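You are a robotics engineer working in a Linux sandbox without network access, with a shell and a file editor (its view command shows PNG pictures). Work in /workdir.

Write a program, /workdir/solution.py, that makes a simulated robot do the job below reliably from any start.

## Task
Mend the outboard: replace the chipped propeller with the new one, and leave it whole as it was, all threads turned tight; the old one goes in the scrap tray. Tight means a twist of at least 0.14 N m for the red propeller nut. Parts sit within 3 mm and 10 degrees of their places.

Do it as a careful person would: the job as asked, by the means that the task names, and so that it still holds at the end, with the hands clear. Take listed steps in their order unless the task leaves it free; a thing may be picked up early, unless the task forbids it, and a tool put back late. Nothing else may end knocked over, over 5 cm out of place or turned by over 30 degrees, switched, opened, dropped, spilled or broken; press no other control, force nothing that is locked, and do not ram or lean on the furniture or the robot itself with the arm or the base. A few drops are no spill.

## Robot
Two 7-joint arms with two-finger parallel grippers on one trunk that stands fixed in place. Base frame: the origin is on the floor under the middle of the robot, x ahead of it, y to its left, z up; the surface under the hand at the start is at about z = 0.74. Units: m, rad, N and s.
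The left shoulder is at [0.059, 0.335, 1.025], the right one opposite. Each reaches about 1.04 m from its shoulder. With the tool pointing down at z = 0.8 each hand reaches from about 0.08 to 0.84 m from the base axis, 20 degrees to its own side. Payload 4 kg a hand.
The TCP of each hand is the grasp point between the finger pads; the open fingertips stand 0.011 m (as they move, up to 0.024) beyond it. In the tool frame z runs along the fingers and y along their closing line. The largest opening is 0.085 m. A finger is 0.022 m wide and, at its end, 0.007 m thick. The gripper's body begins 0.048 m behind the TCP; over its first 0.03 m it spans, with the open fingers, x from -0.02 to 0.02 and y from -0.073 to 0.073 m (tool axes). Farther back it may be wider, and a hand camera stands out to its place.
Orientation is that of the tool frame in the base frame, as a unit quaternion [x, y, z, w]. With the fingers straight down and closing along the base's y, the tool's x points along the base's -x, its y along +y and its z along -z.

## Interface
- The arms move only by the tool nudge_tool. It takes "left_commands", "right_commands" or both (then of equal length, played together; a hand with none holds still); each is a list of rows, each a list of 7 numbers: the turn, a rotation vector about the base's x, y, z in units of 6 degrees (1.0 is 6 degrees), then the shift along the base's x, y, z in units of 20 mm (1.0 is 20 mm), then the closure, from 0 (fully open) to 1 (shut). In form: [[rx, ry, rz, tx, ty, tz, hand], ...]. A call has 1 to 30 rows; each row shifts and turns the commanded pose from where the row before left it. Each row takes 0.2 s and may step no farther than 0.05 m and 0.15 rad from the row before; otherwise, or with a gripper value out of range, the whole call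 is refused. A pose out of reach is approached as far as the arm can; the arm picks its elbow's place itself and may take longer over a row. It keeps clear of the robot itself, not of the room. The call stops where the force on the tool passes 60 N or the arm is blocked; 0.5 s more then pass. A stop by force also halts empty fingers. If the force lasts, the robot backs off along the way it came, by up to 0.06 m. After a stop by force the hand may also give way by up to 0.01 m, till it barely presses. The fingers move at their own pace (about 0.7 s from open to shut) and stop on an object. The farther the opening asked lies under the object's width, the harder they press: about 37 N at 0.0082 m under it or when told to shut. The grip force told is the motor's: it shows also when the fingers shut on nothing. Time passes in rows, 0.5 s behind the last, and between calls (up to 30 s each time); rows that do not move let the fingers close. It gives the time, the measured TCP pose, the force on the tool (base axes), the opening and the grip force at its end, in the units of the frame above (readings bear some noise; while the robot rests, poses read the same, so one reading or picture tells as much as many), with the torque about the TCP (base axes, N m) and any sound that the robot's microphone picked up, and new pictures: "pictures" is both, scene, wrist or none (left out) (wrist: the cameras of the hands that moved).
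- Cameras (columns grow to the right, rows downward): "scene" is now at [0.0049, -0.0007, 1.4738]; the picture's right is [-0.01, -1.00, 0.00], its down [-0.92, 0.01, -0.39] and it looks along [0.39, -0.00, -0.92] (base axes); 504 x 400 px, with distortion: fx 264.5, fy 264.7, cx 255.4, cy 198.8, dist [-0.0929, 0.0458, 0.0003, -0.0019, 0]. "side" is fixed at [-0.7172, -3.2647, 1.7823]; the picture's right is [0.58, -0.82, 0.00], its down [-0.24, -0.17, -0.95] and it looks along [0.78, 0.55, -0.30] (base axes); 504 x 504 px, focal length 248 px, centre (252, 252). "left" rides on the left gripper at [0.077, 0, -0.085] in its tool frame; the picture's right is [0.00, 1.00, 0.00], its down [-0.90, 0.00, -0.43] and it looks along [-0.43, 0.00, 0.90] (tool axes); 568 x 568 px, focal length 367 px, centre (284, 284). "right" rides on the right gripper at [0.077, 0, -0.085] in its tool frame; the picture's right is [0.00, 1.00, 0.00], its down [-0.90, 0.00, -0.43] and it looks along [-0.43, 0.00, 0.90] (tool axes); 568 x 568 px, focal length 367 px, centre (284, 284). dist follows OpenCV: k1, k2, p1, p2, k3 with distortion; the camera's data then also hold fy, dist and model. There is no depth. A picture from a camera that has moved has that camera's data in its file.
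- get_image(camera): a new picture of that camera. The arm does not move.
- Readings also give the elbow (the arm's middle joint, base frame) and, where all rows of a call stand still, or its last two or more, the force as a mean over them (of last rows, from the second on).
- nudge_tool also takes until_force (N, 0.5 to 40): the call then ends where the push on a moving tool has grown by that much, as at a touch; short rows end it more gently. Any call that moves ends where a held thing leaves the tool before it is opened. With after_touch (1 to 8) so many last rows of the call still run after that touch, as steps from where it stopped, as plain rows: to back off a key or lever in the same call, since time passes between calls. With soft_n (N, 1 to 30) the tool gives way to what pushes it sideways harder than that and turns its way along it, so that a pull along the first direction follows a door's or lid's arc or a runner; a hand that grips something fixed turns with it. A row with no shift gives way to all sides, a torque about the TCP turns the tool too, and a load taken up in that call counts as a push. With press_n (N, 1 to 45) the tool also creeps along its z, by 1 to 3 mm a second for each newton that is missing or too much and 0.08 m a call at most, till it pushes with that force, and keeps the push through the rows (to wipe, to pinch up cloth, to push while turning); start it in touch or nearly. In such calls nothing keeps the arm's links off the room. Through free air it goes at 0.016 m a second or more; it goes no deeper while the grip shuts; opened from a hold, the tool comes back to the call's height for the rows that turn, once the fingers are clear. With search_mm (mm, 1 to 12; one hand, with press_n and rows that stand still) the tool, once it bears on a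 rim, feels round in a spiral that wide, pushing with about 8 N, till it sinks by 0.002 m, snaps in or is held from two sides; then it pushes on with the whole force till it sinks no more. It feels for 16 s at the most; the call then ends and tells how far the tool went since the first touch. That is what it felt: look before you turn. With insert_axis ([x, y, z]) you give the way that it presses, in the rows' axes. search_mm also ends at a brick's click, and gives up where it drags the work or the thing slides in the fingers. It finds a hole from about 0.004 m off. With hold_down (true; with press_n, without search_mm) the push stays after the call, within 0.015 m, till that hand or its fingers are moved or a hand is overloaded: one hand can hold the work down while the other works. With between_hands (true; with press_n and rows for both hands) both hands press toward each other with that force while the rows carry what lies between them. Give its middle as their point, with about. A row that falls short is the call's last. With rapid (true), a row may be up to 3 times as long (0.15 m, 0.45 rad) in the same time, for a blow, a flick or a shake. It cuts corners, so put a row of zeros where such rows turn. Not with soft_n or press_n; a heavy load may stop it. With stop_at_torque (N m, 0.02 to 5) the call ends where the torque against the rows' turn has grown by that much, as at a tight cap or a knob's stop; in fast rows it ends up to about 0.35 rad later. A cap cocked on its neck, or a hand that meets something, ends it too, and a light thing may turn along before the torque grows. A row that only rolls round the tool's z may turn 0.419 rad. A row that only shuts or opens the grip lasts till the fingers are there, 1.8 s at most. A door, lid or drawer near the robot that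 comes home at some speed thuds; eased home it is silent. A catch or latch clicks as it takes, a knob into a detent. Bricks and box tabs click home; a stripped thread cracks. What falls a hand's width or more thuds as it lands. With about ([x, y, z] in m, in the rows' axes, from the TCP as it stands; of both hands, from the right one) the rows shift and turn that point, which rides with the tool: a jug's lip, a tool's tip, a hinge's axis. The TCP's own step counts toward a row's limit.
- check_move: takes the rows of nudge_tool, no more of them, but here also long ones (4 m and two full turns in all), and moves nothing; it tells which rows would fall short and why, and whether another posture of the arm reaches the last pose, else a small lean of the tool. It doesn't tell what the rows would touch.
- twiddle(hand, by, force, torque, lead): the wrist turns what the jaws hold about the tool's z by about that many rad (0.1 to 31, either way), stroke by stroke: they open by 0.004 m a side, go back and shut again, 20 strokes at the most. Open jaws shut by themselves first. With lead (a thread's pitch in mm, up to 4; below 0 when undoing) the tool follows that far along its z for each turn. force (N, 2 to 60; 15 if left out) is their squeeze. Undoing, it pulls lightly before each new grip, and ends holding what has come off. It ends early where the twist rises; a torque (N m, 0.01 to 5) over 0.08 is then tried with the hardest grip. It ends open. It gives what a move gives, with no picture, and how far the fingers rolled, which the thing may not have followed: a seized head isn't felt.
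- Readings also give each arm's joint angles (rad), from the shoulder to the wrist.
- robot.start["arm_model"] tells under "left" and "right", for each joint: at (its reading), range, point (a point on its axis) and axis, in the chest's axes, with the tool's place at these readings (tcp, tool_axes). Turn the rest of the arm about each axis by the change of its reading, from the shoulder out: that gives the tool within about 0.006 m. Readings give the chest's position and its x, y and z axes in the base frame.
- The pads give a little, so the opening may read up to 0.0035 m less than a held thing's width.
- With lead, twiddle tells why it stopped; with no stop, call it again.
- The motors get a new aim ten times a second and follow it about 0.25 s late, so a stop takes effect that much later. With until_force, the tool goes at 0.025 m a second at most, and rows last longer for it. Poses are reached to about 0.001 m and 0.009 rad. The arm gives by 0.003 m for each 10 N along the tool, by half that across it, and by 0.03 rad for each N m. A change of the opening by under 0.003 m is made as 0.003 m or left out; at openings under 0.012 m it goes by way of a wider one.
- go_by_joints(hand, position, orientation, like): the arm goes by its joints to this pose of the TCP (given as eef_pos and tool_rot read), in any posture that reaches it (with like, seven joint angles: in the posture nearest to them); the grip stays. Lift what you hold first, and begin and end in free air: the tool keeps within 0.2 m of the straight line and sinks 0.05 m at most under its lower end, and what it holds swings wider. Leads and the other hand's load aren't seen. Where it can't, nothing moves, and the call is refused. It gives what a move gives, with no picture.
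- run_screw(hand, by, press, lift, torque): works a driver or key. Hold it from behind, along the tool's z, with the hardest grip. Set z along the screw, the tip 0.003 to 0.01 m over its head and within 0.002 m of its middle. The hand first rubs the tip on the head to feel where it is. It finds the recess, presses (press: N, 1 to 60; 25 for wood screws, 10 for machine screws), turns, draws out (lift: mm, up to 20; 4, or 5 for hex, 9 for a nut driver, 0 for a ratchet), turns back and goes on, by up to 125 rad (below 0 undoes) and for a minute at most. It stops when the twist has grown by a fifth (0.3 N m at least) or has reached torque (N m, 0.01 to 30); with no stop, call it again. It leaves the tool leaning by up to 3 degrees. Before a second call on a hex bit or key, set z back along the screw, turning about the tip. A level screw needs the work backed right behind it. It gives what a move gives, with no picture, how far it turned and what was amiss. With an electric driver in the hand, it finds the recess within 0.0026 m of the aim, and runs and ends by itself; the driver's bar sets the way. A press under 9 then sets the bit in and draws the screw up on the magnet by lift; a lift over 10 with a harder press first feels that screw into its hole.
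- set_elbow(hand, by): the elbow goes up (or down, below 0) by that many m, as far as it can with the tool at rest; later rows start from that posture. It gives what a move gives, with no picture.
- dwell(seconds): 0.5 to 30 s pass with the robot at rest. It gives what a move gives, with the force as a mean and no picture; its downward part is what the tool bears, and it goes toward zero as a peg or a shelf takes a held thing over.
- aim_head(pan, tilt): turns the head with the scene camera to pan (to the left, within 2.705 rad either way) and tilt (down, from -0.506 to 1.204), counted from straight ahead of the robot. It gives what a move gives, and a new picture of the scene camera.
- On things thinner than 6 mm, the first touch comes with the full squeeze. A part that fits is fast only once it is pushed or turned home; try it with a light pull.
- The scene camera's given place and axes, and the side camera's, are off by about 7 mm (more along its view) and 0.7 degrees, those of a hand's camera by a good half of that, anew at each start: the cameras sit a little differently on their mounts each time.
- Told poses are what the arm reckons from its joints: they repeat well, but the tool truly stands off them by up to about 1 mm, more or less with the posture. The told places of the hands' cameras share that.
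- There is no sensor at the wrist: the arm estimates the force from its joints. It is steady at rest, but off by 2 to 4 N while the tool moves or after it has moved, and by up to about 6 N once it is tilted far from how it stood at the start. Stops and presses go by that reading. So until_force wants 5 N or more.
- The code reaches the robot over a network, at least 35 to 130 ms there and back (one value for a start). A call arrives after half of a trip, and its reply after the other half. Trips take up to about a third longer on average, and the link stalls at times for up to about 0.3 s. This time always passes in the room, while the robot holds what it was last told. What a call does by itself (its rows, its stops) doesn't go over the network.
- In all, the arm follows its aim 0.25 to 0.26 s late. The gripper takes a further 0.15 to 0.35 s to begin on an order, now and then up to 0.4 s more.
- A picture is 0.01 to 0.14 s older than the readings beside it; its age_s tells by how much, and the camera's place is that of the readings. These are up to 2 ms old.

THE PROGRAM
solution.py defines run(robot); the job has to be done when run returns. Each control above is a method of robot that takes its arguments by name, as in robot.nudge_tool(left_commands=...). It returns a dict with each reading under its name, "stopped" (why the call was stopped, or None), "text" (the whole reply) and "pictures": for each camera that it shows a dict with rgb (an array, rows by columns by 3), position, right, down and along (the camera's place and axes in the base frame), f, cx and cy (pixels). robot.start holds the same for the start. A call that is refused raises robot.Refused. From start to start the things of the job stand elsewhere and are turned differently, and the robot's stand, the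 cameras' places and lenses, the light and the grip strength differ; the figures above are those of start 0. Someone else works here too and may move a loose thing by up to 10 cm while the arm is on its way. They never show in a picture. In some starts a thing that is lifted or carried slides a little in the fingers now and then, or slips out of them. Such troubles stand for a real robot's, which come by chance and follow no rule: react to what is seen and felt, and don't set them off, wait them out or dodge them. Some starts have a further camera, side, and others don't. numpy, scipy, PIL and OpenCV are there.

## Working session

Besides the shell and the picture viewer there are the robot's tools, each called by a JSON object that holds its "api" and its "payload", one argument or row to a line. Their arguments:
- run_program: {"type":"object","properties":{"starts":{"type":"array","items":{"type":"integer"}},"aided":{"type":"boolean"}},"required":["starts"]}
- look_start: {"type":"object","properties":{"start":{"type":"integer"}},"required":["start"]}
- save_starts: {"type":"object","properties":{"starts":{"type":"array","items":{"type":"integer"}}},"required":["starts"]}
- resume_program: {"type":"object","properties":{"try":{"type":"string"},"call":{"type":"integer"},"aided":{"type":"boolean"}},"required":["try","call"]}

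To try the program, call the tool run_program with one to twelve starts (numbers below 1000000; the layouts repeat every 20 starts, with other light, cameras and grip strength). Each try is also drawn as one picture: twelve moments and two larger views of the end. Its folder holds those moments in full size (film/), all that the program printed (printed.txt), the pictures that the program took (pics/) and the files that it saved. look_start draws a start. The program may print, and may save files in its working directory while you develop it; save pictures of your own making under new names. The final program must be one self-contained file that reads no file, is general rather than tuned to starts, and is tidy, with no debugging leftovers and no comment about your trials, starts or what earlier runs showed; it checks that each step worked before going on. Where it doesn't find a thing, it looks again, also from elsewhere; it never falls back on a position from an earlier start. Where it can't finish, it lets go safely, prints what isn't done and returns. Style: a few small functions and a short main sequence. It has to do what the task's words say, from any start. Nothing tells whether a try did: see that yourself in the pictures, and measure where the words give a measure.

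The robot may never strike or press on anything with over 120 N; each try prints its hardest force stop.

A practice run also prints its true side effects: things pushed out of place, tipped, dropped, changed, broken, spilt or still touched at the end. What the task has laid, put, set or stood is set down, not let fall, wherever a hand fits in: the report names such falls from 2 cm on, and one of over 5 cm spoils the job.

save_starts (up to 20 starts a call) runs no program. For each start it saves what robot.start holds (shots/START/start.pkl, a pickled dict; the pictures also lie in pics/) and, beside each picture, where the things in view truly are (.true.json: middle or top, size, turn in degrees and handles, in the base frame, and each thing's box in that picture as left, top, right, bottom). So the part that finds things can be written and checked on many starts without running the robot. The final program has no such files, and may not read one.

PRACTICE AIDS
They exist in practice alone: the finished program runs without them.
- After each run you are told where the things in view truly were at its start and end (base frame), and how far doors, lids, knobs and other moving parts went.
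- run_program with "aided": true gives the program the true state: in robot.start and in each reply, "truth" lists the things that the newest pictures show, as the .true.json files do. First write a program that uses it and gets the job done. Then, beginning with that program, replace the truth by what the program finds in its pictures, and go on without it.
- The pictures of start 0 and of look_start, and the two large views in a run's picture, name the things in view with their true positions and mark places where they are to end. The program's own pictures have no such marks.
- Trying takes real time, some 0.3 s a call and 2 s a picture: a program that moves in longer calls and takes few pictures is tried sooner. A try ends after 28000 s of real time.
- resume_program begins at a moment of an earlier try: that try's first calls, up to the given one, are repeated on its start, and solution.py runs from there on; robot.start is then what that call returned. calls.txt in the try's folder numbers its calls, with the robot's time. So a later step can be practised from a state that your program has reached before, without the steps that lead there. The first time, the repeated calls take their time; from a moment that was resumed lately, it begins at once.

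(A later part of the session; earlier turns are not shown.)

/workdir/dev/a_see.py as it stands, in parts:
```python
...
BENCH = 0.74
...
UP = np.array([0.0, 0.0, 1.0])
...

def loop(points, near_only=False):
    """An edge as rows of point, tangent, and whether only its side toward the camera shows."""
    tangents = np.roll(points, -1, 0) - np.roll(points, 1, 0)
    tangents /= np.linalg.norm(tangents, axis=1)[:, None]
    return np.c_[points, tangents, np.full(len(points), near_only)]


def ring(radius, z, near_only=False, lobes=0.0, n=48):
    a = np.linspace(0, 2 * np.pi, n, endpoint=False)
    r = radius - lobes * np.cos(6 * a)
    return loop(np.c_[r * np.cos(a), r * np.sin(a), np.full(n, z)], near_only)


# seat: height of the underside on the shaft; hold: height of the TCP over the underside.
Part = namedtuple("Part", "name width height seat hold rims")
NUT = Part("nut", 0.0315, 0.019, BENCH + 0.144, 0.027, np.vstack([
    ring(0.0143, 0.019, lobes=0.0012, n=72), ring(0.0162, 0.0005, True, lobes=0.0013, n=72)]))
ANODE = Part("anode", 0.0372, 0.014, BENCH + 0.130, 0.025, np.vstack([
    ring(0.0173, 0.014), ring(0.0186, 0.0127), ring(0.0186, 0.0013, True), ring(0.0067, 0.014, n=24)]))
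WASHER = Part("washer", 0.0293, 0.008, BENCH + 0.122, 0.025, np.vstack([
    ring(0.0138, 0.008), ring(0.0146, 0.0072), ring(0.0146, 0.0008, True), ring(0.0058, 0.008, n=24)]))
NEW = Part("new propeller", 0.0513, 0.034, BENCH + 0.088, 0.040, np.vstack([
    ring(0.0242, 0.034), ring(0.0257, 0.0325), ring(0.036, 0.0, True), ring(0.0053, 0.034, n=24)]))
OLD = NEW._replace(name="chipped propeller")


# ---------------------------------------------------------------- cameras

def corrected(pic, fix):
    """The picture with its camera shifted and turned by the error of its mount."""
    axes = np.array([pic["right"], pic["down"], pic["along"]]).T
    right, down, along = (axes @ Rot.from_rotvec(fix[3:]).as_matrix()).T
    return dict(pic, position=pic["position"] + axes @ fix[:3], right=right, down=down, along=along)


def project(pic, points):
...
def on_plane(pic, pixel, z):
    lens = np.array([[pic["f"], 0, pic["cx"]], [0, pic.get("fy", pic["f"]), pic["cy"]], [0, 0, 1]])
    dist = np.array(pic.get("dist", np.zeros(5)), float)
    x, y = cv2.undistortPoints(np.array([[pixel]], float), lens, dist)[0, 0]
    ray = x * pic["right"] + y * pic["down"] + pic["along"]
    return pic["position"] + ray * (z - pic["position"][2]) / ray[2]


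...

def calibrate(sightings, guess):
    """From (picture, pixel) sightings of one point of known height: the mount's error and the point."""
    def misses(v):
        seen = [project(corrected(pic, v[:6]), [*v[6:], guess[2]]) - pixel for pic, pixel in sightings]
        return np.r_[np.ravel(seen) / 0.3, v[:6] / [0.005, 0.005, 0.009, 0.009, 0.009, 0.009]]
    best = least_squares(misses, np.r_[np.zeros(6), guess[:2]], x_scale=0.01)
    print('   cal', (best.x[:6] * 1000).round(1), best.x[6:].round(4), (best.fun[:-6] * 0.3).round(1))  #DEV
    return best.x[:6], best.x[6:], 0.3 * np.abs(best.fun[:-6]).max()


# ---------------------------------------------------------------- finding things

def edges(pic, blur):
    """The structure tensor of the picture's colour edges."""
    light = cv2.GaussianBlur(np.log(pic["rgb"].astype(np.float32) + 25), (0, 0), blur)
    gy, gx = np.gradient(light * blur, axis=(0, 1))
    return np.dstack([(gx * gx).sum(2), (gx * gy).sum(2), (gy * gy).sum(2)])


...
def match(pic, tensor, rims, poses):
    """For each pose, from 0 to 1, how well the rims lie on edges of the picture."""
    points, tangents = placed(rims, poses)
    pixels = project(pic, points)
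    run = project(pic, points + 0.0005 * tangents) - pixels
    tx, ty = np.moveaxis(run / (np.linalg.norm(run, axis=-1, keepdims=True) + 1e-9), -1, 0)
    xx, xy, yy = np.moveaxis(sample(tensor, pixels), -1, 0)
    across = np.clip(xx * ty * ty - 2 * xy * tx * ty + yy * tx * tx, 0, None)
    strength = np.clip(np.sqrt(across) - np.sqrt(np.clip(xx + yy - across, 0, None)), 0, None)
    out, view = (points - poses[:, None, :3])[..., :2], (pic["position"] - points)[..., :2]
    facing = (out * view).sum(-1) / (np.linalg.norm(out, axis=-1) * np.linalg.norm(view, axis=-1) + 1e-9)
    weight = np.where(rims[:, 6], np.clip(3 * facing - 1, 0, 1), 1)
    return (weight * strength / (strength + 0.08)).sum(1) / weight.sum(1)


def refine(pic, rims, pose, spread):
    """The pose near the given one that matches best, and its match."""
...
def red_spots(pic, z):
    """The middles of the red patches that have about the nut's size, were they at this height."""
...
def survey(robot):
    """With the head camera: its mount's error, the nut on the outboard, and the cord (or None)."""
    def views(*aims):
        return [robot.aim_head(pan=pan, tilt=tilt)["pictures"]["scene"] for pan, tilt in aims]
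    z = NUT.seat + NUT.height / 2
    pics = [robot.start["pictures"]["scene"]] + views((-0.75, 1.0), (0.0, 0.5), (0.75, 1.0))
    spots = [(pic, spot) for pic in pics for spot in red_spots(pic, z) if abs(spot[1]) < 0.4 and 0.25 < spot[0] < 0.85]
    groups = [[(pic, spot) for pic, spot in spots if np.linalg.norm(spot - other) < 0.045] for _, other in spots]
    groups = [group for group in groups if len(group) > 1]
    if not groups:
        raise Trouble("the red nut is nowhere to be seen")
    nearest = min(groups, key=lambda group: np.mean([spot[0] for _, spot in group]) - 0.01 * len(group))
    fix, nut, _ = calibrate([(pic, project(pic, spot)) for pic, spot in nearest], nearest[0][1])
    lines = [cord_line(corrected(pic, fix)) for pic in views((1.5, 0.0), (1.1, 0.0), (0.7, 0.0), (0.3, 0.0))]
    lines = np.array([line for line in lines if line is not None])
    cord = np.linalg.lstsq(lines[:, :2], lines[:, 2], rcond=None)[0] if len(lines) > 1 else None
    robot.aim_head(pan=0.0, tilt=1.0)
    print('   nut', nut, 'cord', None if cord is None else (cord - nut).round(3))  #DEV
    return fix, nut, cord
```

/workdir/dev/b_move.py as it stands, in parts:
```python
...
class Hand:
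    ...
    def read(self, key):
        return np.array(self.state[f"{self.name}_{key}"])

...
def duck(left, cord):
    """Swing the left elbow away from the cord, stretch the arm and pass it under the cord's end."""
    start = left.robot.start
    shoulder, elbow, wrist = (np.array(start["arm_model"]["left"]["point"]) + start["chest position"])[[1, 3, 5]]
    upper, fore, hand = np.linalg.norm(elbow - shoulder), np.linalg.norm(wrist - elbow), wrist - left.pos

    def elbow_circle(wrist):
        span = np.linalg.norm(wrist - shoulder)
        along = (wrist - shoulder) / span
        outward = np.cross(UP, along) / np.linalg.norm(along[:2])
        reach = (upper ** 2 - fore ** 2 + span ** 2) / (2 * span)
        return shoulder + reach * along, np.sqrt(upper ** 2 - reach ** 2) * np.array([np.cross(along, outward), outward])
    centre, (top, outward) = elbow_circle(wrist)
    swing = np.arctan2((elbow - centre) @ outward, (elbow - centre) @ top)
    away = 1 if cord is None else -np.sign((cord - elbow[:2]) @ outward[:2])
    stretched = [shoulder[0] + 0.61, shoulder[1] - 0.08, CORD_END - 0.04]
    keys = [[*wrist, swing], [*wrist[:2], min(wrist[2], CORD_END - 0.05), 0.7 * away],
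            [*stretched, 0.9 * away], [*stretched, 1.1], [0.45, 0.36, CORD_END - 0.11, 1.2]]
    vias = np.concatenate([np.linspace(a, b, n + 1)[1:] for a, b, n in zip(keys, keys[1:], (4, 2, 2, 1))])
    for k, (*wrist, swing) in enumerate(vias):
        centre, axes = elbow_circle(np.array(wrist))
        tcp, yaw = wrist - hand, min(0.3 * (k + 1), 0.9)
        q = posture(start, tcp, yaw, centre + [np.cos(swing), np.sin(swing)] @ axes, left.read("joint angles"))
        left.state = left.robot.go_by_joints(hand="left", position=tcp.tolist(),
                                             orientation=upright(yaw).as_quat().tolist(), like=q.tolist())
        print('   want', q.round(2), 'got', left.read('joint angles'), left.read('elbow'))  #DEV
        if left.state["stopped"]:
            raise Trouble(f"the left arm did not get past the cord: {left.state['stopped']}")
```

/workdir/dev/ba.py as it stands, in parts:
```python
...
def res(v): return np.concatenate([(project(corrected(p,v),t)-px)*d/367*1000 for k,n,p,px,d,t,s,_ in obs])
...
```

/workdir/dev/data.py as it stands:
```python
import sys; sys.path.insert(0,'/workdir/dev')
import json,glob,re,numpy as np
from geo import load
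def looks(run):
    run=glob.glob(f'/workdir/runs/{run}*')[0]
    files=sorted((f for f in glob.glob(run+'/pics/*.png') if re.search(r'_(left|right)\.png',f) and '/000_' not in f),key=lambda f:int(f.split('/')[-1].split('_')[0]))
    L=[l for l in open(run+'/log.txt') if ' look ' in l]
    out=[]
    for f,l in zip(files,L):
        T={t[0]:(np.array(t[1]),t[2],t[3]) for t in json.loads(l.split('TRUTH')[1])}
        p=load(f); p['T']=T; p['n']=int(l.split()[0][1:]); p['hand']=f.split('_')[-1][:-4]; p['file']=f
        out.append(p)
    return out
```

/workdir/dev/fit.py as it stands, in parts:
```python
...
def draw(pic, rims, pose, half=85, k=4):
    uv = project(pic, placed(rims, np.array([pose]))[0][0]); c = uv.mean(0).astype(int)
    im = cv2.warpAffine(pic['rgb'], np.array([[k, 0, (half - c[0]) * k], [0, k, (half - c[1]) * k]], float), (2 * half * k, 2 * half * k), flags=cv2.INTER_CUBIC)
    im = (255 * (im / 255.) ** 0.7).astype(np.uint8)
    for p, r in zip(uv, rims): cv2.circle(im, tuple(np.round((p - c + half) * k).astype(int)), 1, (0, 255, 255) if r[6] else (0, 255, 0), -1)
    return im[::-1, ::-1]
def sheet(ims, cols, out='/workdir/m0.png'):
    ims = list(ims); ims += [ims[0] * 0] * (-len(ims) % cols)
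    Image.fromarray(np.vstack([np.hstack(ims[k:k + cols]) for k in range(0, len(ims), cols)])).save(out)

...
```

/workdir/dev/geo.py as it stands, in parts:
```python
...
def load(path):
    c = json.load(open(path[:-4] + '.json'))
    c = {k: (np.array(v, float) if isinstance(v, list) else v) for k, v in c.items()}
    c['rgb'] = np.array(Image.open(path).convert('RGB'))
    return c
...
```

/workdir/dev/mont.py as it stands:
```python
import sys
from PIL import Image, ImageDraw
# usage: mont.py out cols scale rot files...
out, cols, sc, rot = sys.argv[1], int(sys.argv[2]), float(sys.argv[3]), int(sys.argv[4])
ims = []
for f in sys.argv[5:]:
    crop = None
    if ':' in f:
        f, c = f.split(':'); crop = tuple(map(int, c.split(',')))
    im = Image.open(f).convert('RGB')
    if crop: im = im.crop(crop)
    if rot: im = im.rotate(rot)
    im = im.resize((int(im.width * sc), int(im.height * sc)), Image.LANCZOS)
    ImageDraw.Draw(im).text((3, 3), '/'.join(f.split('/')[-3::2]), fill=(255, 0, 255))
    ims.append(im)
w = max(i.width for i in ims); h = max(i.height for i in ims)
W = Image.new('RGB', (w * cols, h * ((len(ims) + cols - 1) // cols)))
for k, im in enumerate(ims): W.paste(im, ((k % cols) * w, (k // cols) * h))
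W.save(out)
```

View /workdir/m0.png

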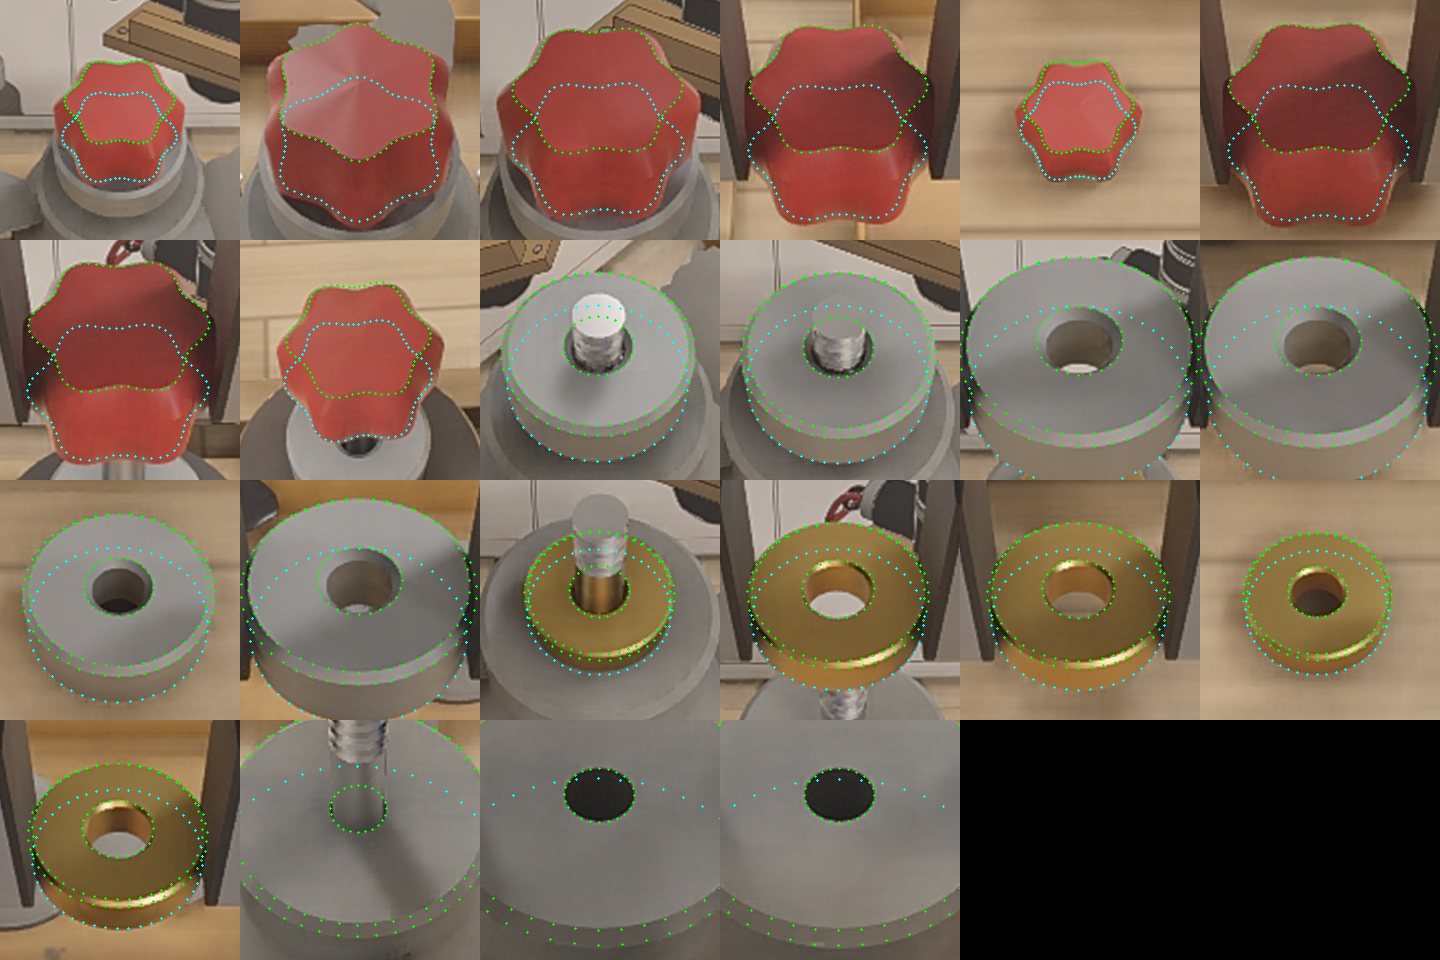

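```bash
cd /workdir/dev; cat >> ba.py <<'E'
def res2(v):
    return np.r_[res(v)/0.5,[(d-np.linalg.norm(t-corrected(p,v)['position']))*1000/1.5 for k,n,p,px,d,t,s,_ in obs if k!='propnut']]
b=least_squares(res2,np.zeros(6),x_scale=0.01,loss='soft_l1'); print('fix',(b.x*1000).round(1))
for (k,n,p,px,d,t,s,_),e in zip(obs,res(b.x).reshape(-1,2)):
    D=np.linalg.norm(t-corrected(p,b.x)['position']); print(k,n,e.round(1),'range',round(D*1000),'apparent-true',round((d-D)*1000,1),round(100*(d/D-1),1),'%',round(s,2))
pickle.dump((b.x,[o[:-1] for o in obs]),open('ba.pkl','wb'))
E
python3 ba.py | tail -44
```

```text
fix [ 0.5 -1.   6.2  0.2 -4.5 11.4]
propnut 32 [-0.2  1. ] range 190 apparent-true 20.8 11.0 % 0.58
propnut 34 [ 1.1 -0.1] range 175 apparent-true 13.3 7.6 % 0.51
propnut 36 [1.2 1. ] range 121 apparent-true 15.6 12.9 % 0.54
propnut 38 [0.3 1. ] range 123 apparent-true 15.2 12.4 % 0.55
propnut 40 [-0.3  0.3] range 123 apparent-true 14.8 12.1 % 0.46
propnut 52 [-0.5 -0. ] range 116 apparent-true 15.1 13.0 % 0.56
propnut 54 [-0.3  0.2] range 117 apparent-true 15.0 12.8 % 0.52
propnut 56 [-0.8  0.4] range 117 apparent-true 17.2 14.7 % 0.52
propnut 204 [-0.2 -0.3] range 195 apparent-true 11.9 6.1 % 0.57
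propnut 206 [-0.4  0.2] range 139 apparent-true 15.2 10.9 % 0.44
propnut 209 [-0.2  0.6] range 115 apparent-true 16.0 13.9 % 0.53
propnut 211 [-1.2  0.4] range 116 apparent-true 10.9 9.5 % 0.52
propnut 214 [-0.7  0.6] range 115 apparent-true 15.0 13.0 % 0.57
propnut 227 [ 1.6 -0.7] range 119 apparent-true 12.9 10.9 % 0.52
propnut 229 [ 1.2 -1.1] range 147 apparent-true 11.8 8.1 % 0.5
zincano 63 [ 1.2 -0.1] range 142 apparent-true -0.7 -0.5 % 0.57
zincano 65 [0.3 0. ] range 143 apparent-true -1.2 -0.8 % 0.55
zincano 67 [-0.3 -0.1] range 142 apparent-true -0.7 -0.5 % 0.5
zincano 72 [-0.5 -0.2] range 141 apparent-true -0.7 -0.5 % 0.49
zincano 75 [ 0.1 -0.1] range 117 apparent-true 1.0 0.9 % 0.56
zincano 77 [-0.4 -0.4] range 117 apparent-true 0.2 0.2 % 0.53
zincano 79 [-0.2 -0.4] range 117 apparent-true -0.1 -0.1 % 0.6
zincano 81 [ 0.1 -0.2] range 117 apparent-true 1.3 1.1 % 0.56
zincano 179 [0.1 0.3] range 199 apparent-true -1.1 -0.6 % 0.55
zincano 182 [ 0.1 -0.3] range 143 apparent-true -0.2 -0.1 % 0.51
zincano 185 [-0.  0.] range 119 apparent-true 1.1 0.9 % 0.51
zincano 187 [-0.3 -0. ] range 120 apparent-true -0.2 -0.2 % 0.6
zincano 190 [ 0.2 -0.2] range 119 apparent-true 1.1 1.0 % 0.56
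thruwas 91 [-0.4  0.2] range 147 apparent-true -3.5 -2.4 % 0.53
thruwas 94 [-0.1 -0.4] range 122 apparent-true -0.1 -0.1 % 0.53
thruwas 96 [ 0.5 -0.2] range 122 apparent-true -0.3 -0.3 % 0.58
thruwas 98 [-0.3 -0.6] range 122 apparent-true -1.5 -1.2 % 0.61
thruwas 100 [-0.1  0.2] range 121 apparent-true -0.6 -0.5 % 0.53
thruwas 152 [-0.2 -0.1] range 205 apparent-true -5.8 -2.8 % 0.54
thruwas 157 [-0.4 -0.6] range 148 apparent-true -2.8 -1.9 % 0.56
thruwas 160 [ 0.1 -0.2] range 123 apparent-true -0.8 -0.7 % 0.53
thruwas 162 [-0.8 -0. ] range 124 apparent-true -0.8 -0.6 % 0.58
thruwas 165 [ 0.  -0.3] range 123 apparent-true -1.0 -0.8 % 0.59
chippro 109 [1.4 0. ] range 139 apparent-true 0.5 0.4 % 0.37
chippro 112 [1.1 0.2] range 115 apparent-true 1.4 1.2 % 0.34
chippro 114 [1.  0.2] range 115 apparent-true 1.6 1.4 % 0.49
chippro 116 [1.7 0.1] range 114 apparent-true 2.6 2.3 % 0.49
chippro 118 [ 0.9 -0. ] range 115 apparent-true 1.9 1.6 % 0.48
```

```bash
cd /workdir/dev; cat > tune2.py <<'E'
from data import *
from a_see import *
from fit import draw,sheet
import pickle
np.set_printoptions(suppress=True,linewidth=200)
fix,obs=pickle.load(open('ba.pkl','rb'))
O=[o for o in obs if o[0]=='propnut']
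pics=[corrected(o[2],fix) for o in O]
poses=[np.r_[on_plane(q,o[3],o[5][2])-UP*0.019,np.radians(o[2]['T']['propnut'][1]+90),0,0] for q,o in zip(pics,O)]
T=[edges(q,0.9) for q in pics]
def scan(f,A,B):
    S=np.array([[np.mean([match(q,t,f(a,b),p[None])[0] for q,t,p in zip(pics,T,poses)]) for b in B] for a in A])
    i,j=np.unravel_index(S.argmax(),S.shape); return A[i].round(4),B[j].round(4),S.max().round(3)
for it in range(2):
    top=scan(lambda r,l:ring(r,0.019,lobes=l,n=72),np.arange(0.0115,0.0145,0.0001),np.arange(0.0005,0.002,0.0001)); print('top',top)
    poses=[refine(q,ring(top[0],0.019,lobes=top[1],n=72),p,[0.0005,0.0005,0,0.03,0,0])[0] for q,p in zip(pics,poses)]
for z in (0,0.001,0.002,0.003):
    print('bot',z,scan(lambda r,l:ring(r,z,True,lobes=l,n=72),np.arange(0.012,0.0175,0.0002),np.arange(0.0005,0.002,0.0002)))
bot=scan(lambda r,l:ring(r,0,True,lobes=l,n=72),np.arange(0.012,0.0175,0.0002),np.arange(0.0005,0.002,0.0002))
rims=np.vstack([ring(top[0],0.019,lobes=top[1],n=72),ring(bot[0],0,True,lobes=bot[1],n=72)])
sheet([draw(q,rims,p,65,3) for q,p in list(zip(pics,poses))[2:14]],4)
E
python3 tune2.py
```

```text
top (np.float64(0.0125), np.float64(0.001), np.float64(0.558))
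top (np.float64(0.0125), np.float64(0.001), np.float64(0.573))
bot 0 (np.float64(0.0144), np.float64(0.0015), np.float64(0.557))
bot 0.001 (np.float64(0.0148), np.float64(0.0015), np.float64(0.61))
bot 0.002 (np.float64(0.0152), np.float64(0.0015), np.float64(0.635))
bot 0.003 (np.float64(0.0156), np.float64(0.0015), np.float64(0.632))
```

View /workdir/m0.png

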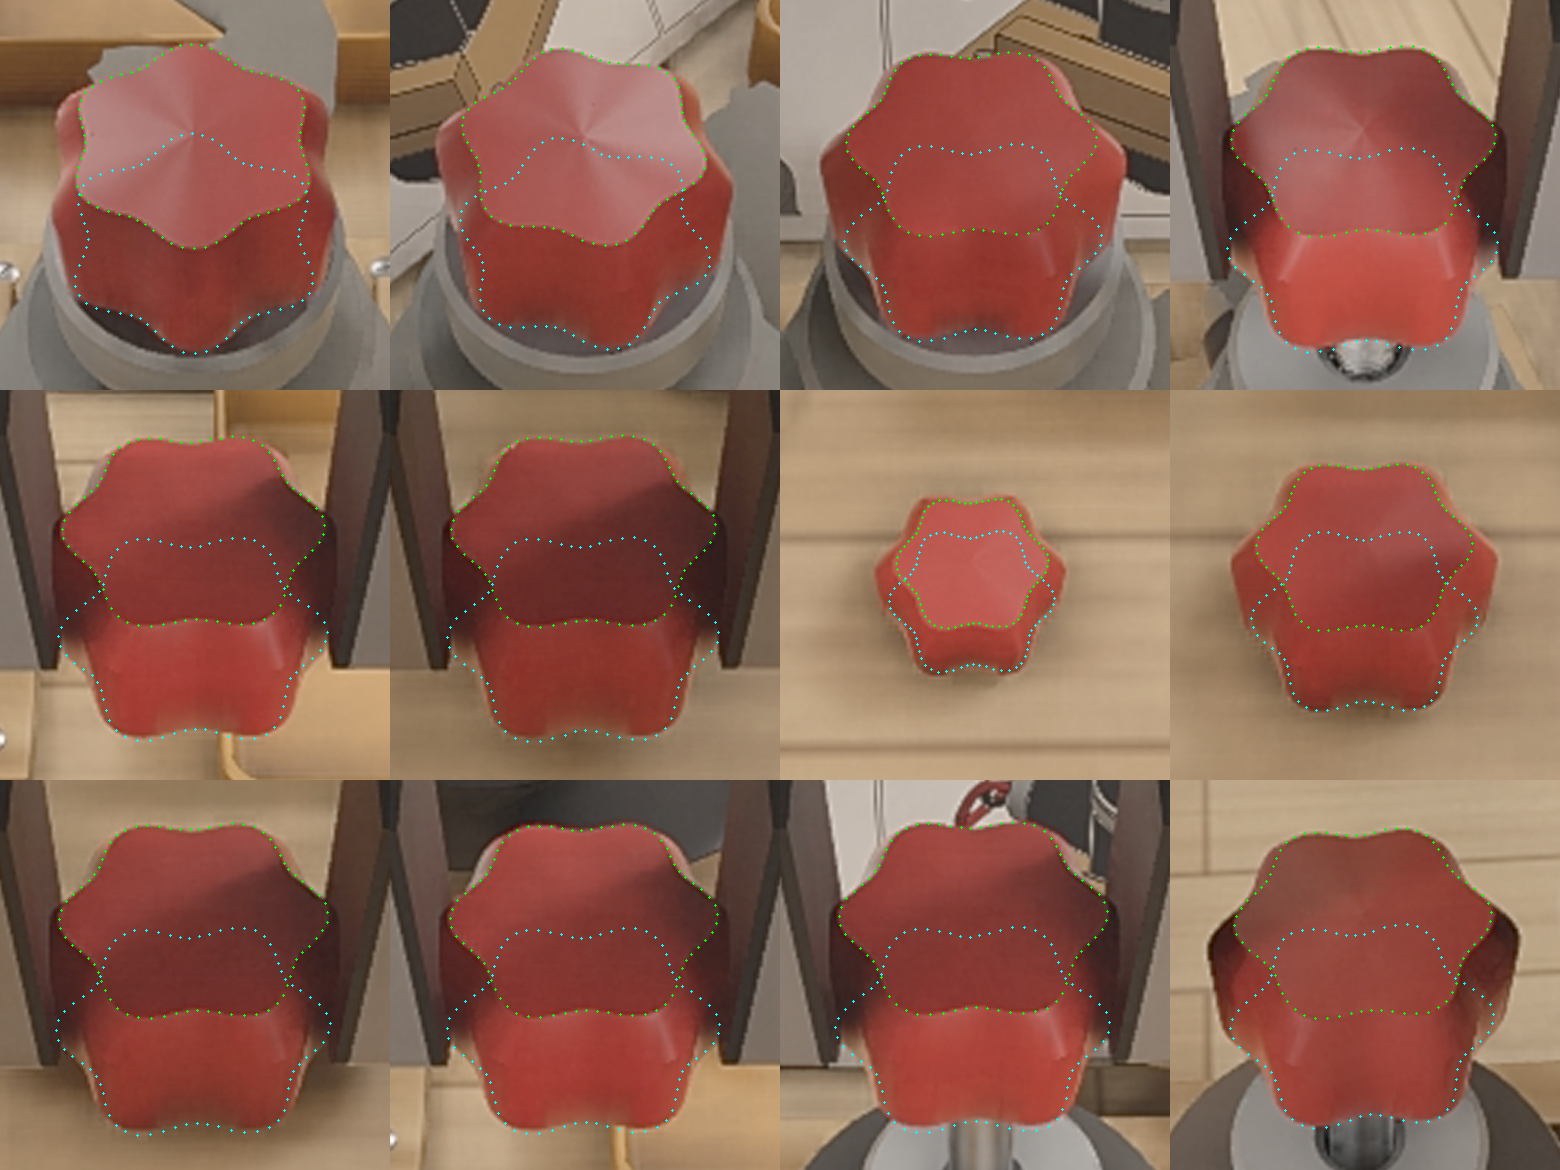

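```bash
cd /workdir/dev; python3 - <<'E'
s=open('a_see.py').read()
a=s.index("def loop("); b=s.index("# seat:")
s=s[:a]+'''ALL, NEAR, SIDES = (-2, 2), (0.3, 2), (-0.7, 0.2)


def loop(points, shown=ALL):
    """An edge as rows of point, tangent, and the range of cosines toward the camera in which it shows."""
    tangents = np.roll(points, -1, 0) - np.roll(points, 1, 0)
    tangents /= np.linalg.norm(tangents, axis=1)[:, None]
    return np.c_[points, tangents, np.tile(shown, (len(points), 1))]


def ring(radius, z, shown=ALL, lobes=0.0, n=48):
    a = np.linspace(0, 2 * np.pi, n, endpoint=False)
    r = radius - lobes * np.cos(6 * a)
    return loop(np.c_[r * np.cos(a), r * np.sin(a), np.full(n, z)], shown)


'''+s[b:]
s=s.replace("ring(0.0143, 0.019, lobes=0.0012, n=72), ring(0.0162, 0.0005, True, lobes=0.0013, n=72)","ring(0.0125, 0.019, ALL, 0.001, 72), ring(0.0154, 0.0025, NEAR, 0.0015, 72), ring(0.016, 0.0145, SIDES, 0.0015, 72)")
s=s.replace(", True)",", NEAR)")
s=s.replace("weight = np.where(rims[:, 6], np.clip(3 * facing - 1, 0, 1), 1)","weight = np.clip(4 * np.minimum(facing - rims[:, 6], rims[:, 7] - facing), 0, 1)")
open('a_see.py','w').write(s)
s=open('fit.py').read()
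s=s.replace("(0, 255, 255) if r[6] else (0, 255, 0)","(0, 255, 0) if r[6] < -1 else (0, 255, 255) if r[6] > 0 else (255, 255, 0)")
open('fit.py','w').write(s)
E
cat > tune3.py <<'E'
from data import *
from a_see import *
from fit import draw,sheet
import pickle
np.set_printoptions(suppress=True,linewidth=200)
fix,obs=pickle.load(open('ba.pkl','rb'))
def setup(k,part,ns=None):
    global pics,poses,T
    O=[o for o in obs if o[0]==k and (ns is None or o[1] in ns)]
    pics=[corrected(o[2],fix) for o in O]
    poses=[np.r_[on_plane(q,o[3],o[5][2])-UP*part.height,np.radians(o[2]['T'][k][1]+90),0,0] for q,o in zip(pics,O)]
    poses=[refine(q,part.rims,p,[0.0005,0.0005,0,0.03*(part is NUT),0,0])[0] for q,p in zip(pics,poses)]
    T=[edges(q,0.8) for q in pics]
def scan(f,A,B):
    S=np.array([[np.mean([match(q,t,f(a,b),p[None])[0] for q,t,p in zip(pics,T,poses)]) for b in B] for a in A])
    i,j=np.unravel_index(S.argmax(),S.shape); return float(A[i].round(4)),float(B[j].round(4)),float(S.max().round(3))
R=lambda c,w:np.arange(c-w,c+w+1e-9,0.0001)
setup('propnut',NUT,[32,34,36,38,40,204,206,227,229])
print('shoulder',scan(lambda r,z:ring(r,z,SIDES,0.0015,72),R(0.0155,0.001),np.arange(0.012,0.017,0.0005)))
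for k,part,rings in (('zincano',ANODE,[(0.0173,0.014,ALL),(0.0186,0.0127,ALL),(0.0186,0.0013,NEAR),(0.0067,0.014,ALL)]),('thruwas',WASHER,[(0.0138,0.008,ALL),(0.0146,0.0072,ALL),(0.0146,0.0008,NEAR),(0.0058,0.008,ALL)]),('chippro',OLD,[(0.0242,0.034,ALL),(0.0257,0.0325,ALL),(0.036,0,NEAR),(0.0053,0.034,ALL)])):
    setup(k,part)
    for r0,z0,sh in rings: print(k,r0,z0,scan(lambda r,z:ring(r,z,sh),R(r0,0.0006 if r0<0.03 else 0.002),R(z0,0.0005 if r0<0.03 else 0.002)))
sheet([draw(q,part.rims,p,140,2) for q,p in zip(pics,poses)],3)
E
python3 tune3.py
```

```text
shoulder (0.0159, 0.014, 0.639)
zincano 0.0173 0.014 (0.0173, 0.0141, 0.532)
zincano 0.0186 0.0127 (0.0186, 0.0123, 0.524)
zincano 0.0186 0.0013 (0.0188, 0.0018, 0.551)
zincano 0.0067 0.014 (0.0065, 0.0141, 0.491)
thruwas 0.0138 0.008 (0.0141, 0.008, 0.548)
thruwas 0.0146 0.0072 (0.0141, 0.0077, 0.53)
thruwas 0.0146 0.0008 (0.0144, 0.0003, 0.636)
thruwas 0.0058 0.008 (0.0052, 0.0075, 0.584)
chippro 0.0242 0.034 (0.0236, 0.0339, 0.473)
chippro 0.0257 0.0325 (0.0256, 0.032, 0.398)
chippro 0.036 0 (0.0368, 0.002, 0.193)
chippro 0.0053 0.034 (0.0053, 0.0338, 0.62)
```

View /workdir/m0.png

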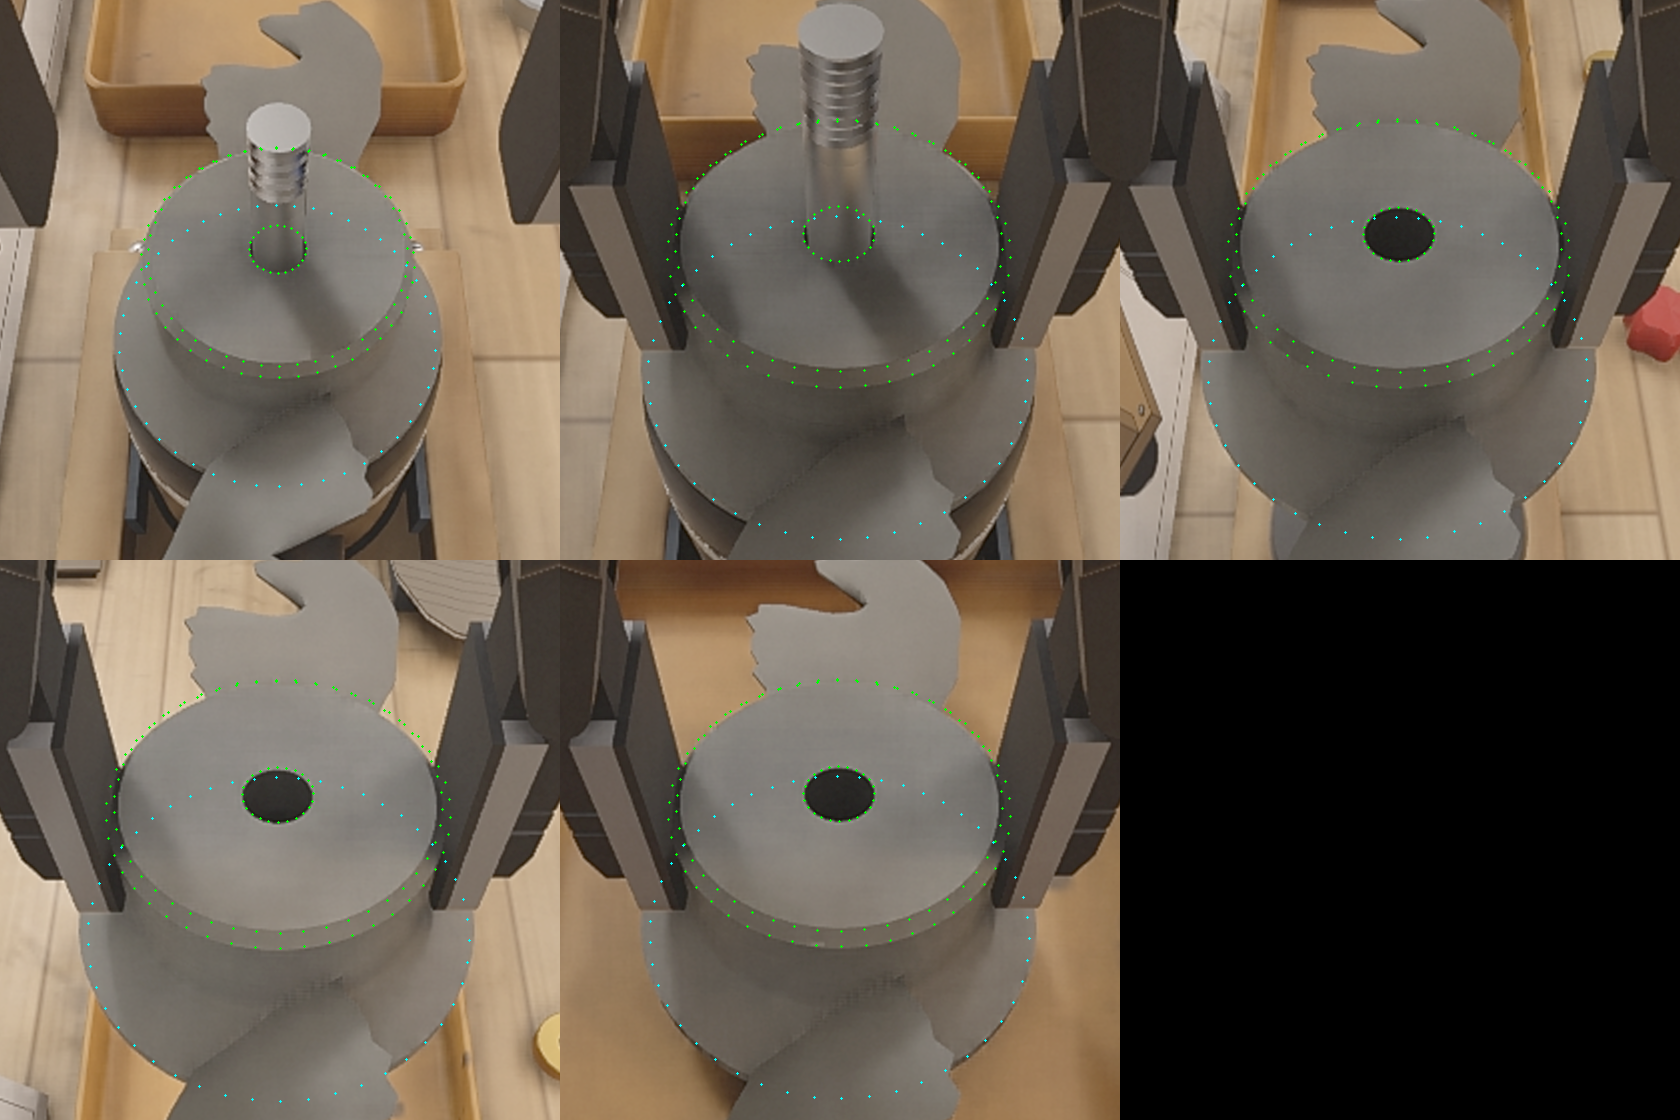

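```bash
cd /workdir/dev; python3 - <<'E'
s=open('a_see.py').read()
a=s.index("# seat:"); b=s.index("# ---------------------------------------------------------------- cameras")
s=s[:a]+'''# seat: height of the underside on the shaft; hold: height of the TCP over the underside.
Part = namedtuple("Part", "name width height seat hold rims")
NUT = Part("nut", 0.0316, 0.019, BENCH + 0.144, 0.027, np.vstack([
    ring(0.0125, 0.019, ALL, 0.001), ring(0.0159, 0.014, SIDES, 0.0015), ring(0.0154, 0.0025, NEAR, 0.0015)]))
ANODE = Part("anode", 0.0372, 0.014, BENCH + 0.130, 0.025, np.vstack([
    ring(0.0173, 0.014), ring(0.0186, 0.0124), ring(0.0186, 0.0014, NEAR), ring(0.0065, 0.014, n=24)]))
WASHER = Part("washer", 0.0292, 0.008, BENCH + 0.122, 0.025, np.vstack([
    ring(0.0141, 0.008), ring(0.0145, 0.0005, NEAR), ring(0.0053, 0.0076, n=24)]))
NEW = Part("new propeller", 0.0512, 0.034, BENCH + 0.088, 0.040, np.vstack([
    ring(0.0236, 0.034), ring(0.0256, 0.032), ring(0.0362, 0.002, (-0.4, 2)), ring(0.0053, 0.034, n=24)]))
OLD = NEW._replace(name="chipped propeller")
STACK = np.vstack([NUT.rims, ring(0.0173, 0, NEAR), ring(0.0186, -0.0016, NEAR), ring(0.0186, -0.0126, NEAR),
                   ring(0.0236, -0.022, NEAR), ring(0.0256, -0.024, NEAR)])


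'''+s[b:]
a=s.index("def calibrate("); b=s.index("# ---------------------------------------------------------------- finding things")
s=s[:a]+'''def calibrate(sightings, z, sideways, lengthways):
    """From (picture, point) sightings of one point at height z, which are good to these shares
    of their range: the mount's error, the point's x and y, and the worst miss in such shares."""
    def misses(v):
        rows = [v[:6] / [0.004, 0.004, 0.008, 0.008, 0.008, 0.008]]
        for pic, seen in sightings:
            true, point = corrected(pic, v[:6]), np.r_[v[6:], z]
            rows += [(project(true, point) - project(pic, seen)) / pic["f"] / sideways,
                     [np.log(np.linalg.norm(point - true["position"]) / np.linalg.norm(seen - pic["position"])) / lengthways]]
        return np.concatenate(rows)
    best = least_squares(misses, np.r_[np.zeros(6), sightings[0][1][:2]], x_scale=0.01, loss="soft_l1", f_scale=2)
    print('   cal', (best.x[:6] * 1000).round(1), best.x[6:].round(4), best.fun[6:].round(1))  #DEV
    return best.x[:6], best.x[6:], np.abs(best.fun[6:]).max()


'''+s[b:]
s=s.replace("calibrate([(pic, project(pic, spot)) for pic, spot in nearest], nearest[0][1])","calibrate(nearest, z, 0.0012, np.inf)")
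open('a_see.py','w').write(s)
E
cat > cal2.py <<'E'
from data import *
from a_see import *
from fit import draw,sheet
import time
np.set_printoptions(suppress=True,linewidth=200)
ims=[]
for run in ('010','011'):
  L=looks(run)
  for hand in ('left','right'):
    P=[p for p in L if p['hand']==hand][:5]
    for rims in (NUT.rims,STACK):
        S=[];t0=time.time();sc=[]
        for p in P:
            spot=min(red_spots(p,NUT.seat+0.0095),key=lambda s:np.linalg.norm(s[:2]-[0.423,-0.005]))
            ray=(spot-p['position']);ray/=np.linalg.norm(ray)
            pose,s=max((refine(p,rims,np.r_[spot+d*ray-0.0095*UP,0,0,0],[0.002,0.002,0.002,0.05,0,0]) for d in (-0.008,0,0.008)),key=lambda r:r[1])
            S.append((p,pose[:3]+0.019*UP));sc.append(s)
            if rims is STACK and run=='011': ims.append(draw(p,rims,pose,80,2))
        print(run,hand,len(rims),np.round(sc,2),round(time.time()-t0,1)); calibrate(S,NUT.seat+0.019,0.003,0.01)
sheet(ims,5)
E
python3 cal2.py
```

```text
010 left 144 [0.6  0.54 0.49 0.51 0.54] 5.5
   cal [ 3.   3.4 -3.8 -2.2  1.1 -1.4] [ 0.4229 -0.0041] [ 0.5  0.2  0.6 -0.7 -0.3  1.8  0.7  0.1  0.  -0.   0.3 -0.5 -0.3 -0.2 -0.4]
010 left 384 [0.57 0.56 0.52 0.52 0.52] 12.9
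   cal [ 2.9  2.7 -6.1 -4.3  2.2 -1.5] [ 0.4231 -0.004 ] [ 0.4  0.3 -0.2 -0.4 -0.   1.1  0.4 -0.1  0.1 -0.1  0.1 -0.2 -0.2 -0.1 -0.4]
010 right 144 [0.62 0.58 0.61 0.6  0.56] 5.6
   cal [-0.2 -1.1  6.1  1.   3.1 -0.6] [ 0.4221 -0.004 ] [-0.3  0.8  0.3  1.1 -1.2  2.9 -0.7  0.7  0.   0.   0.  -0.3  0.2 -0.5 -0.1]
010 right 384 [0.6  0.55 0.56 0.57 0.55] 13.0
   cal [ 0.2 -1.9  4.1 -2.3  0.5  0.4] [ 0.4224 -0.0039] [-0.2  0.6  0.   0.4 -0.3  0.9 -0.3  0.2  0.1  0.1 -0.2 -0.1  0.1 -0.2 -0.3]
011 left 144 [0.58 0.55 0.49 0.52 0.55] 4.6
   cal [ 2.8  3.1 -4.1 -3.   2.1 -0.2] [ 0.4228 -0.0043] [ 0.3  0.4  0.2 -0.4 -0.4  2.1  0.4  0.1  0.1  0.   0.2 -0.5 -0.2 -0.1 -0.5]
011 left 384 [0.56 0.55 0.52 0.53 0.52] 11.5
   cal [ 2.7  2.5 -5.9 -3.9  2.7 -0.9] [ 0.4229 -0.0043] [ 0.2  0.2  0.3 -0.1  0.1  0.8  0.2 -0.2 -0.1 -0.1  0.2 -0.3 -0.1 -0.1 -0.4]
011 right 144 [0.63 0.57 0.61 0.61 0.56] 4.8
   cal [-0.1 -1.   6.5  1.4  2.3 -0.7] [ 0.4223 -0.0041] [-0.5  0.8  0.9  1.2 -1.4  3.1 -0.6  0.8 -0.2 -0.4 -0.1  0.   0.5 -0.3 -0.5]
011 right 384 [0.59 0.56 0.55 0.59 0.55] 11.7
   cal [ 0.3 -1.9  4.3 -2.3  0.5  0.4] [ 0.4225 -0.004 ] [-0.4  0.7  0.1  0.5 -0.4  0.7 -0.2  0.3 -0.  -0.2 -0.2 -0.1  0.3 -0.3 -0.1]
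```

View /workdir/m0.png

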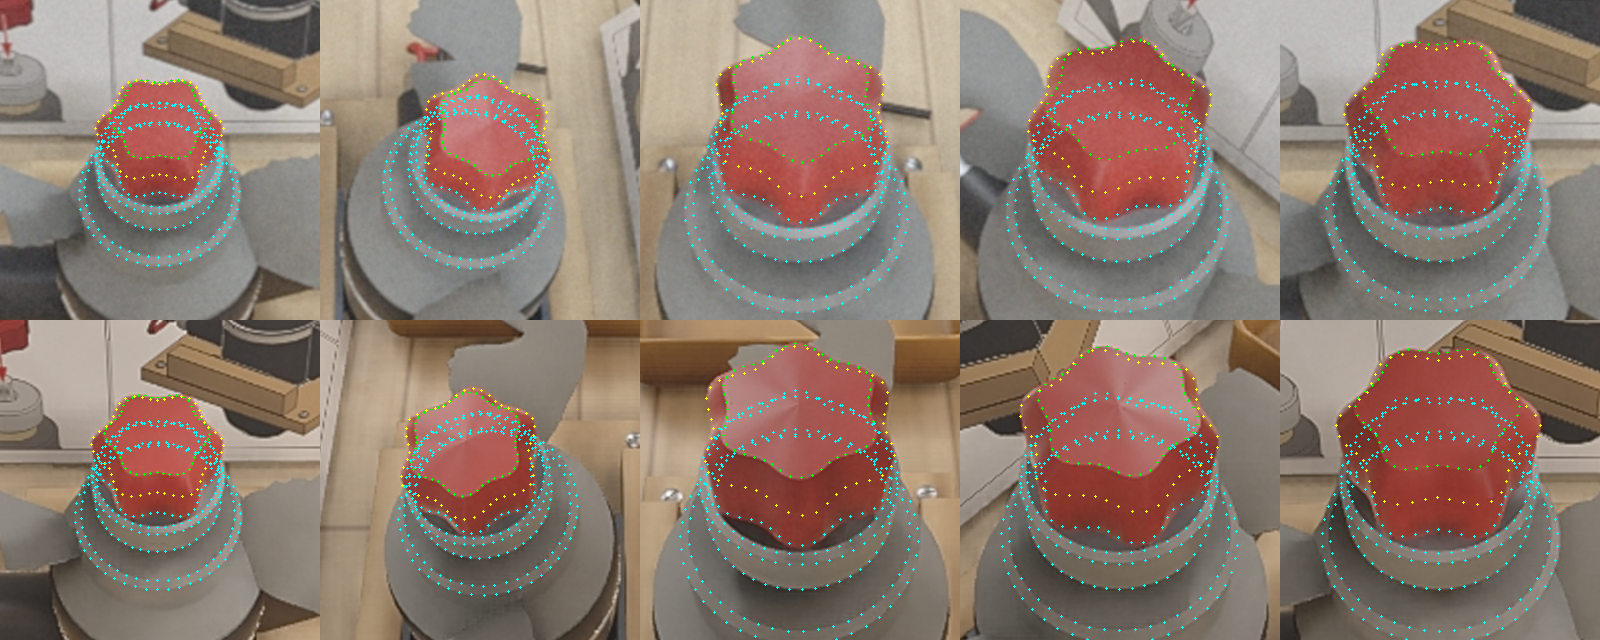

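```bash
cd /workdir; P=runs/011_start6/pics; python3 dev/mont.py m0.png 3 0.9 180 $P/144_left.png $P/147_left.png $P/151_left.png $P/156_left.png $P/159_left.png $P/166_left.png
```

```text
(no output)
```

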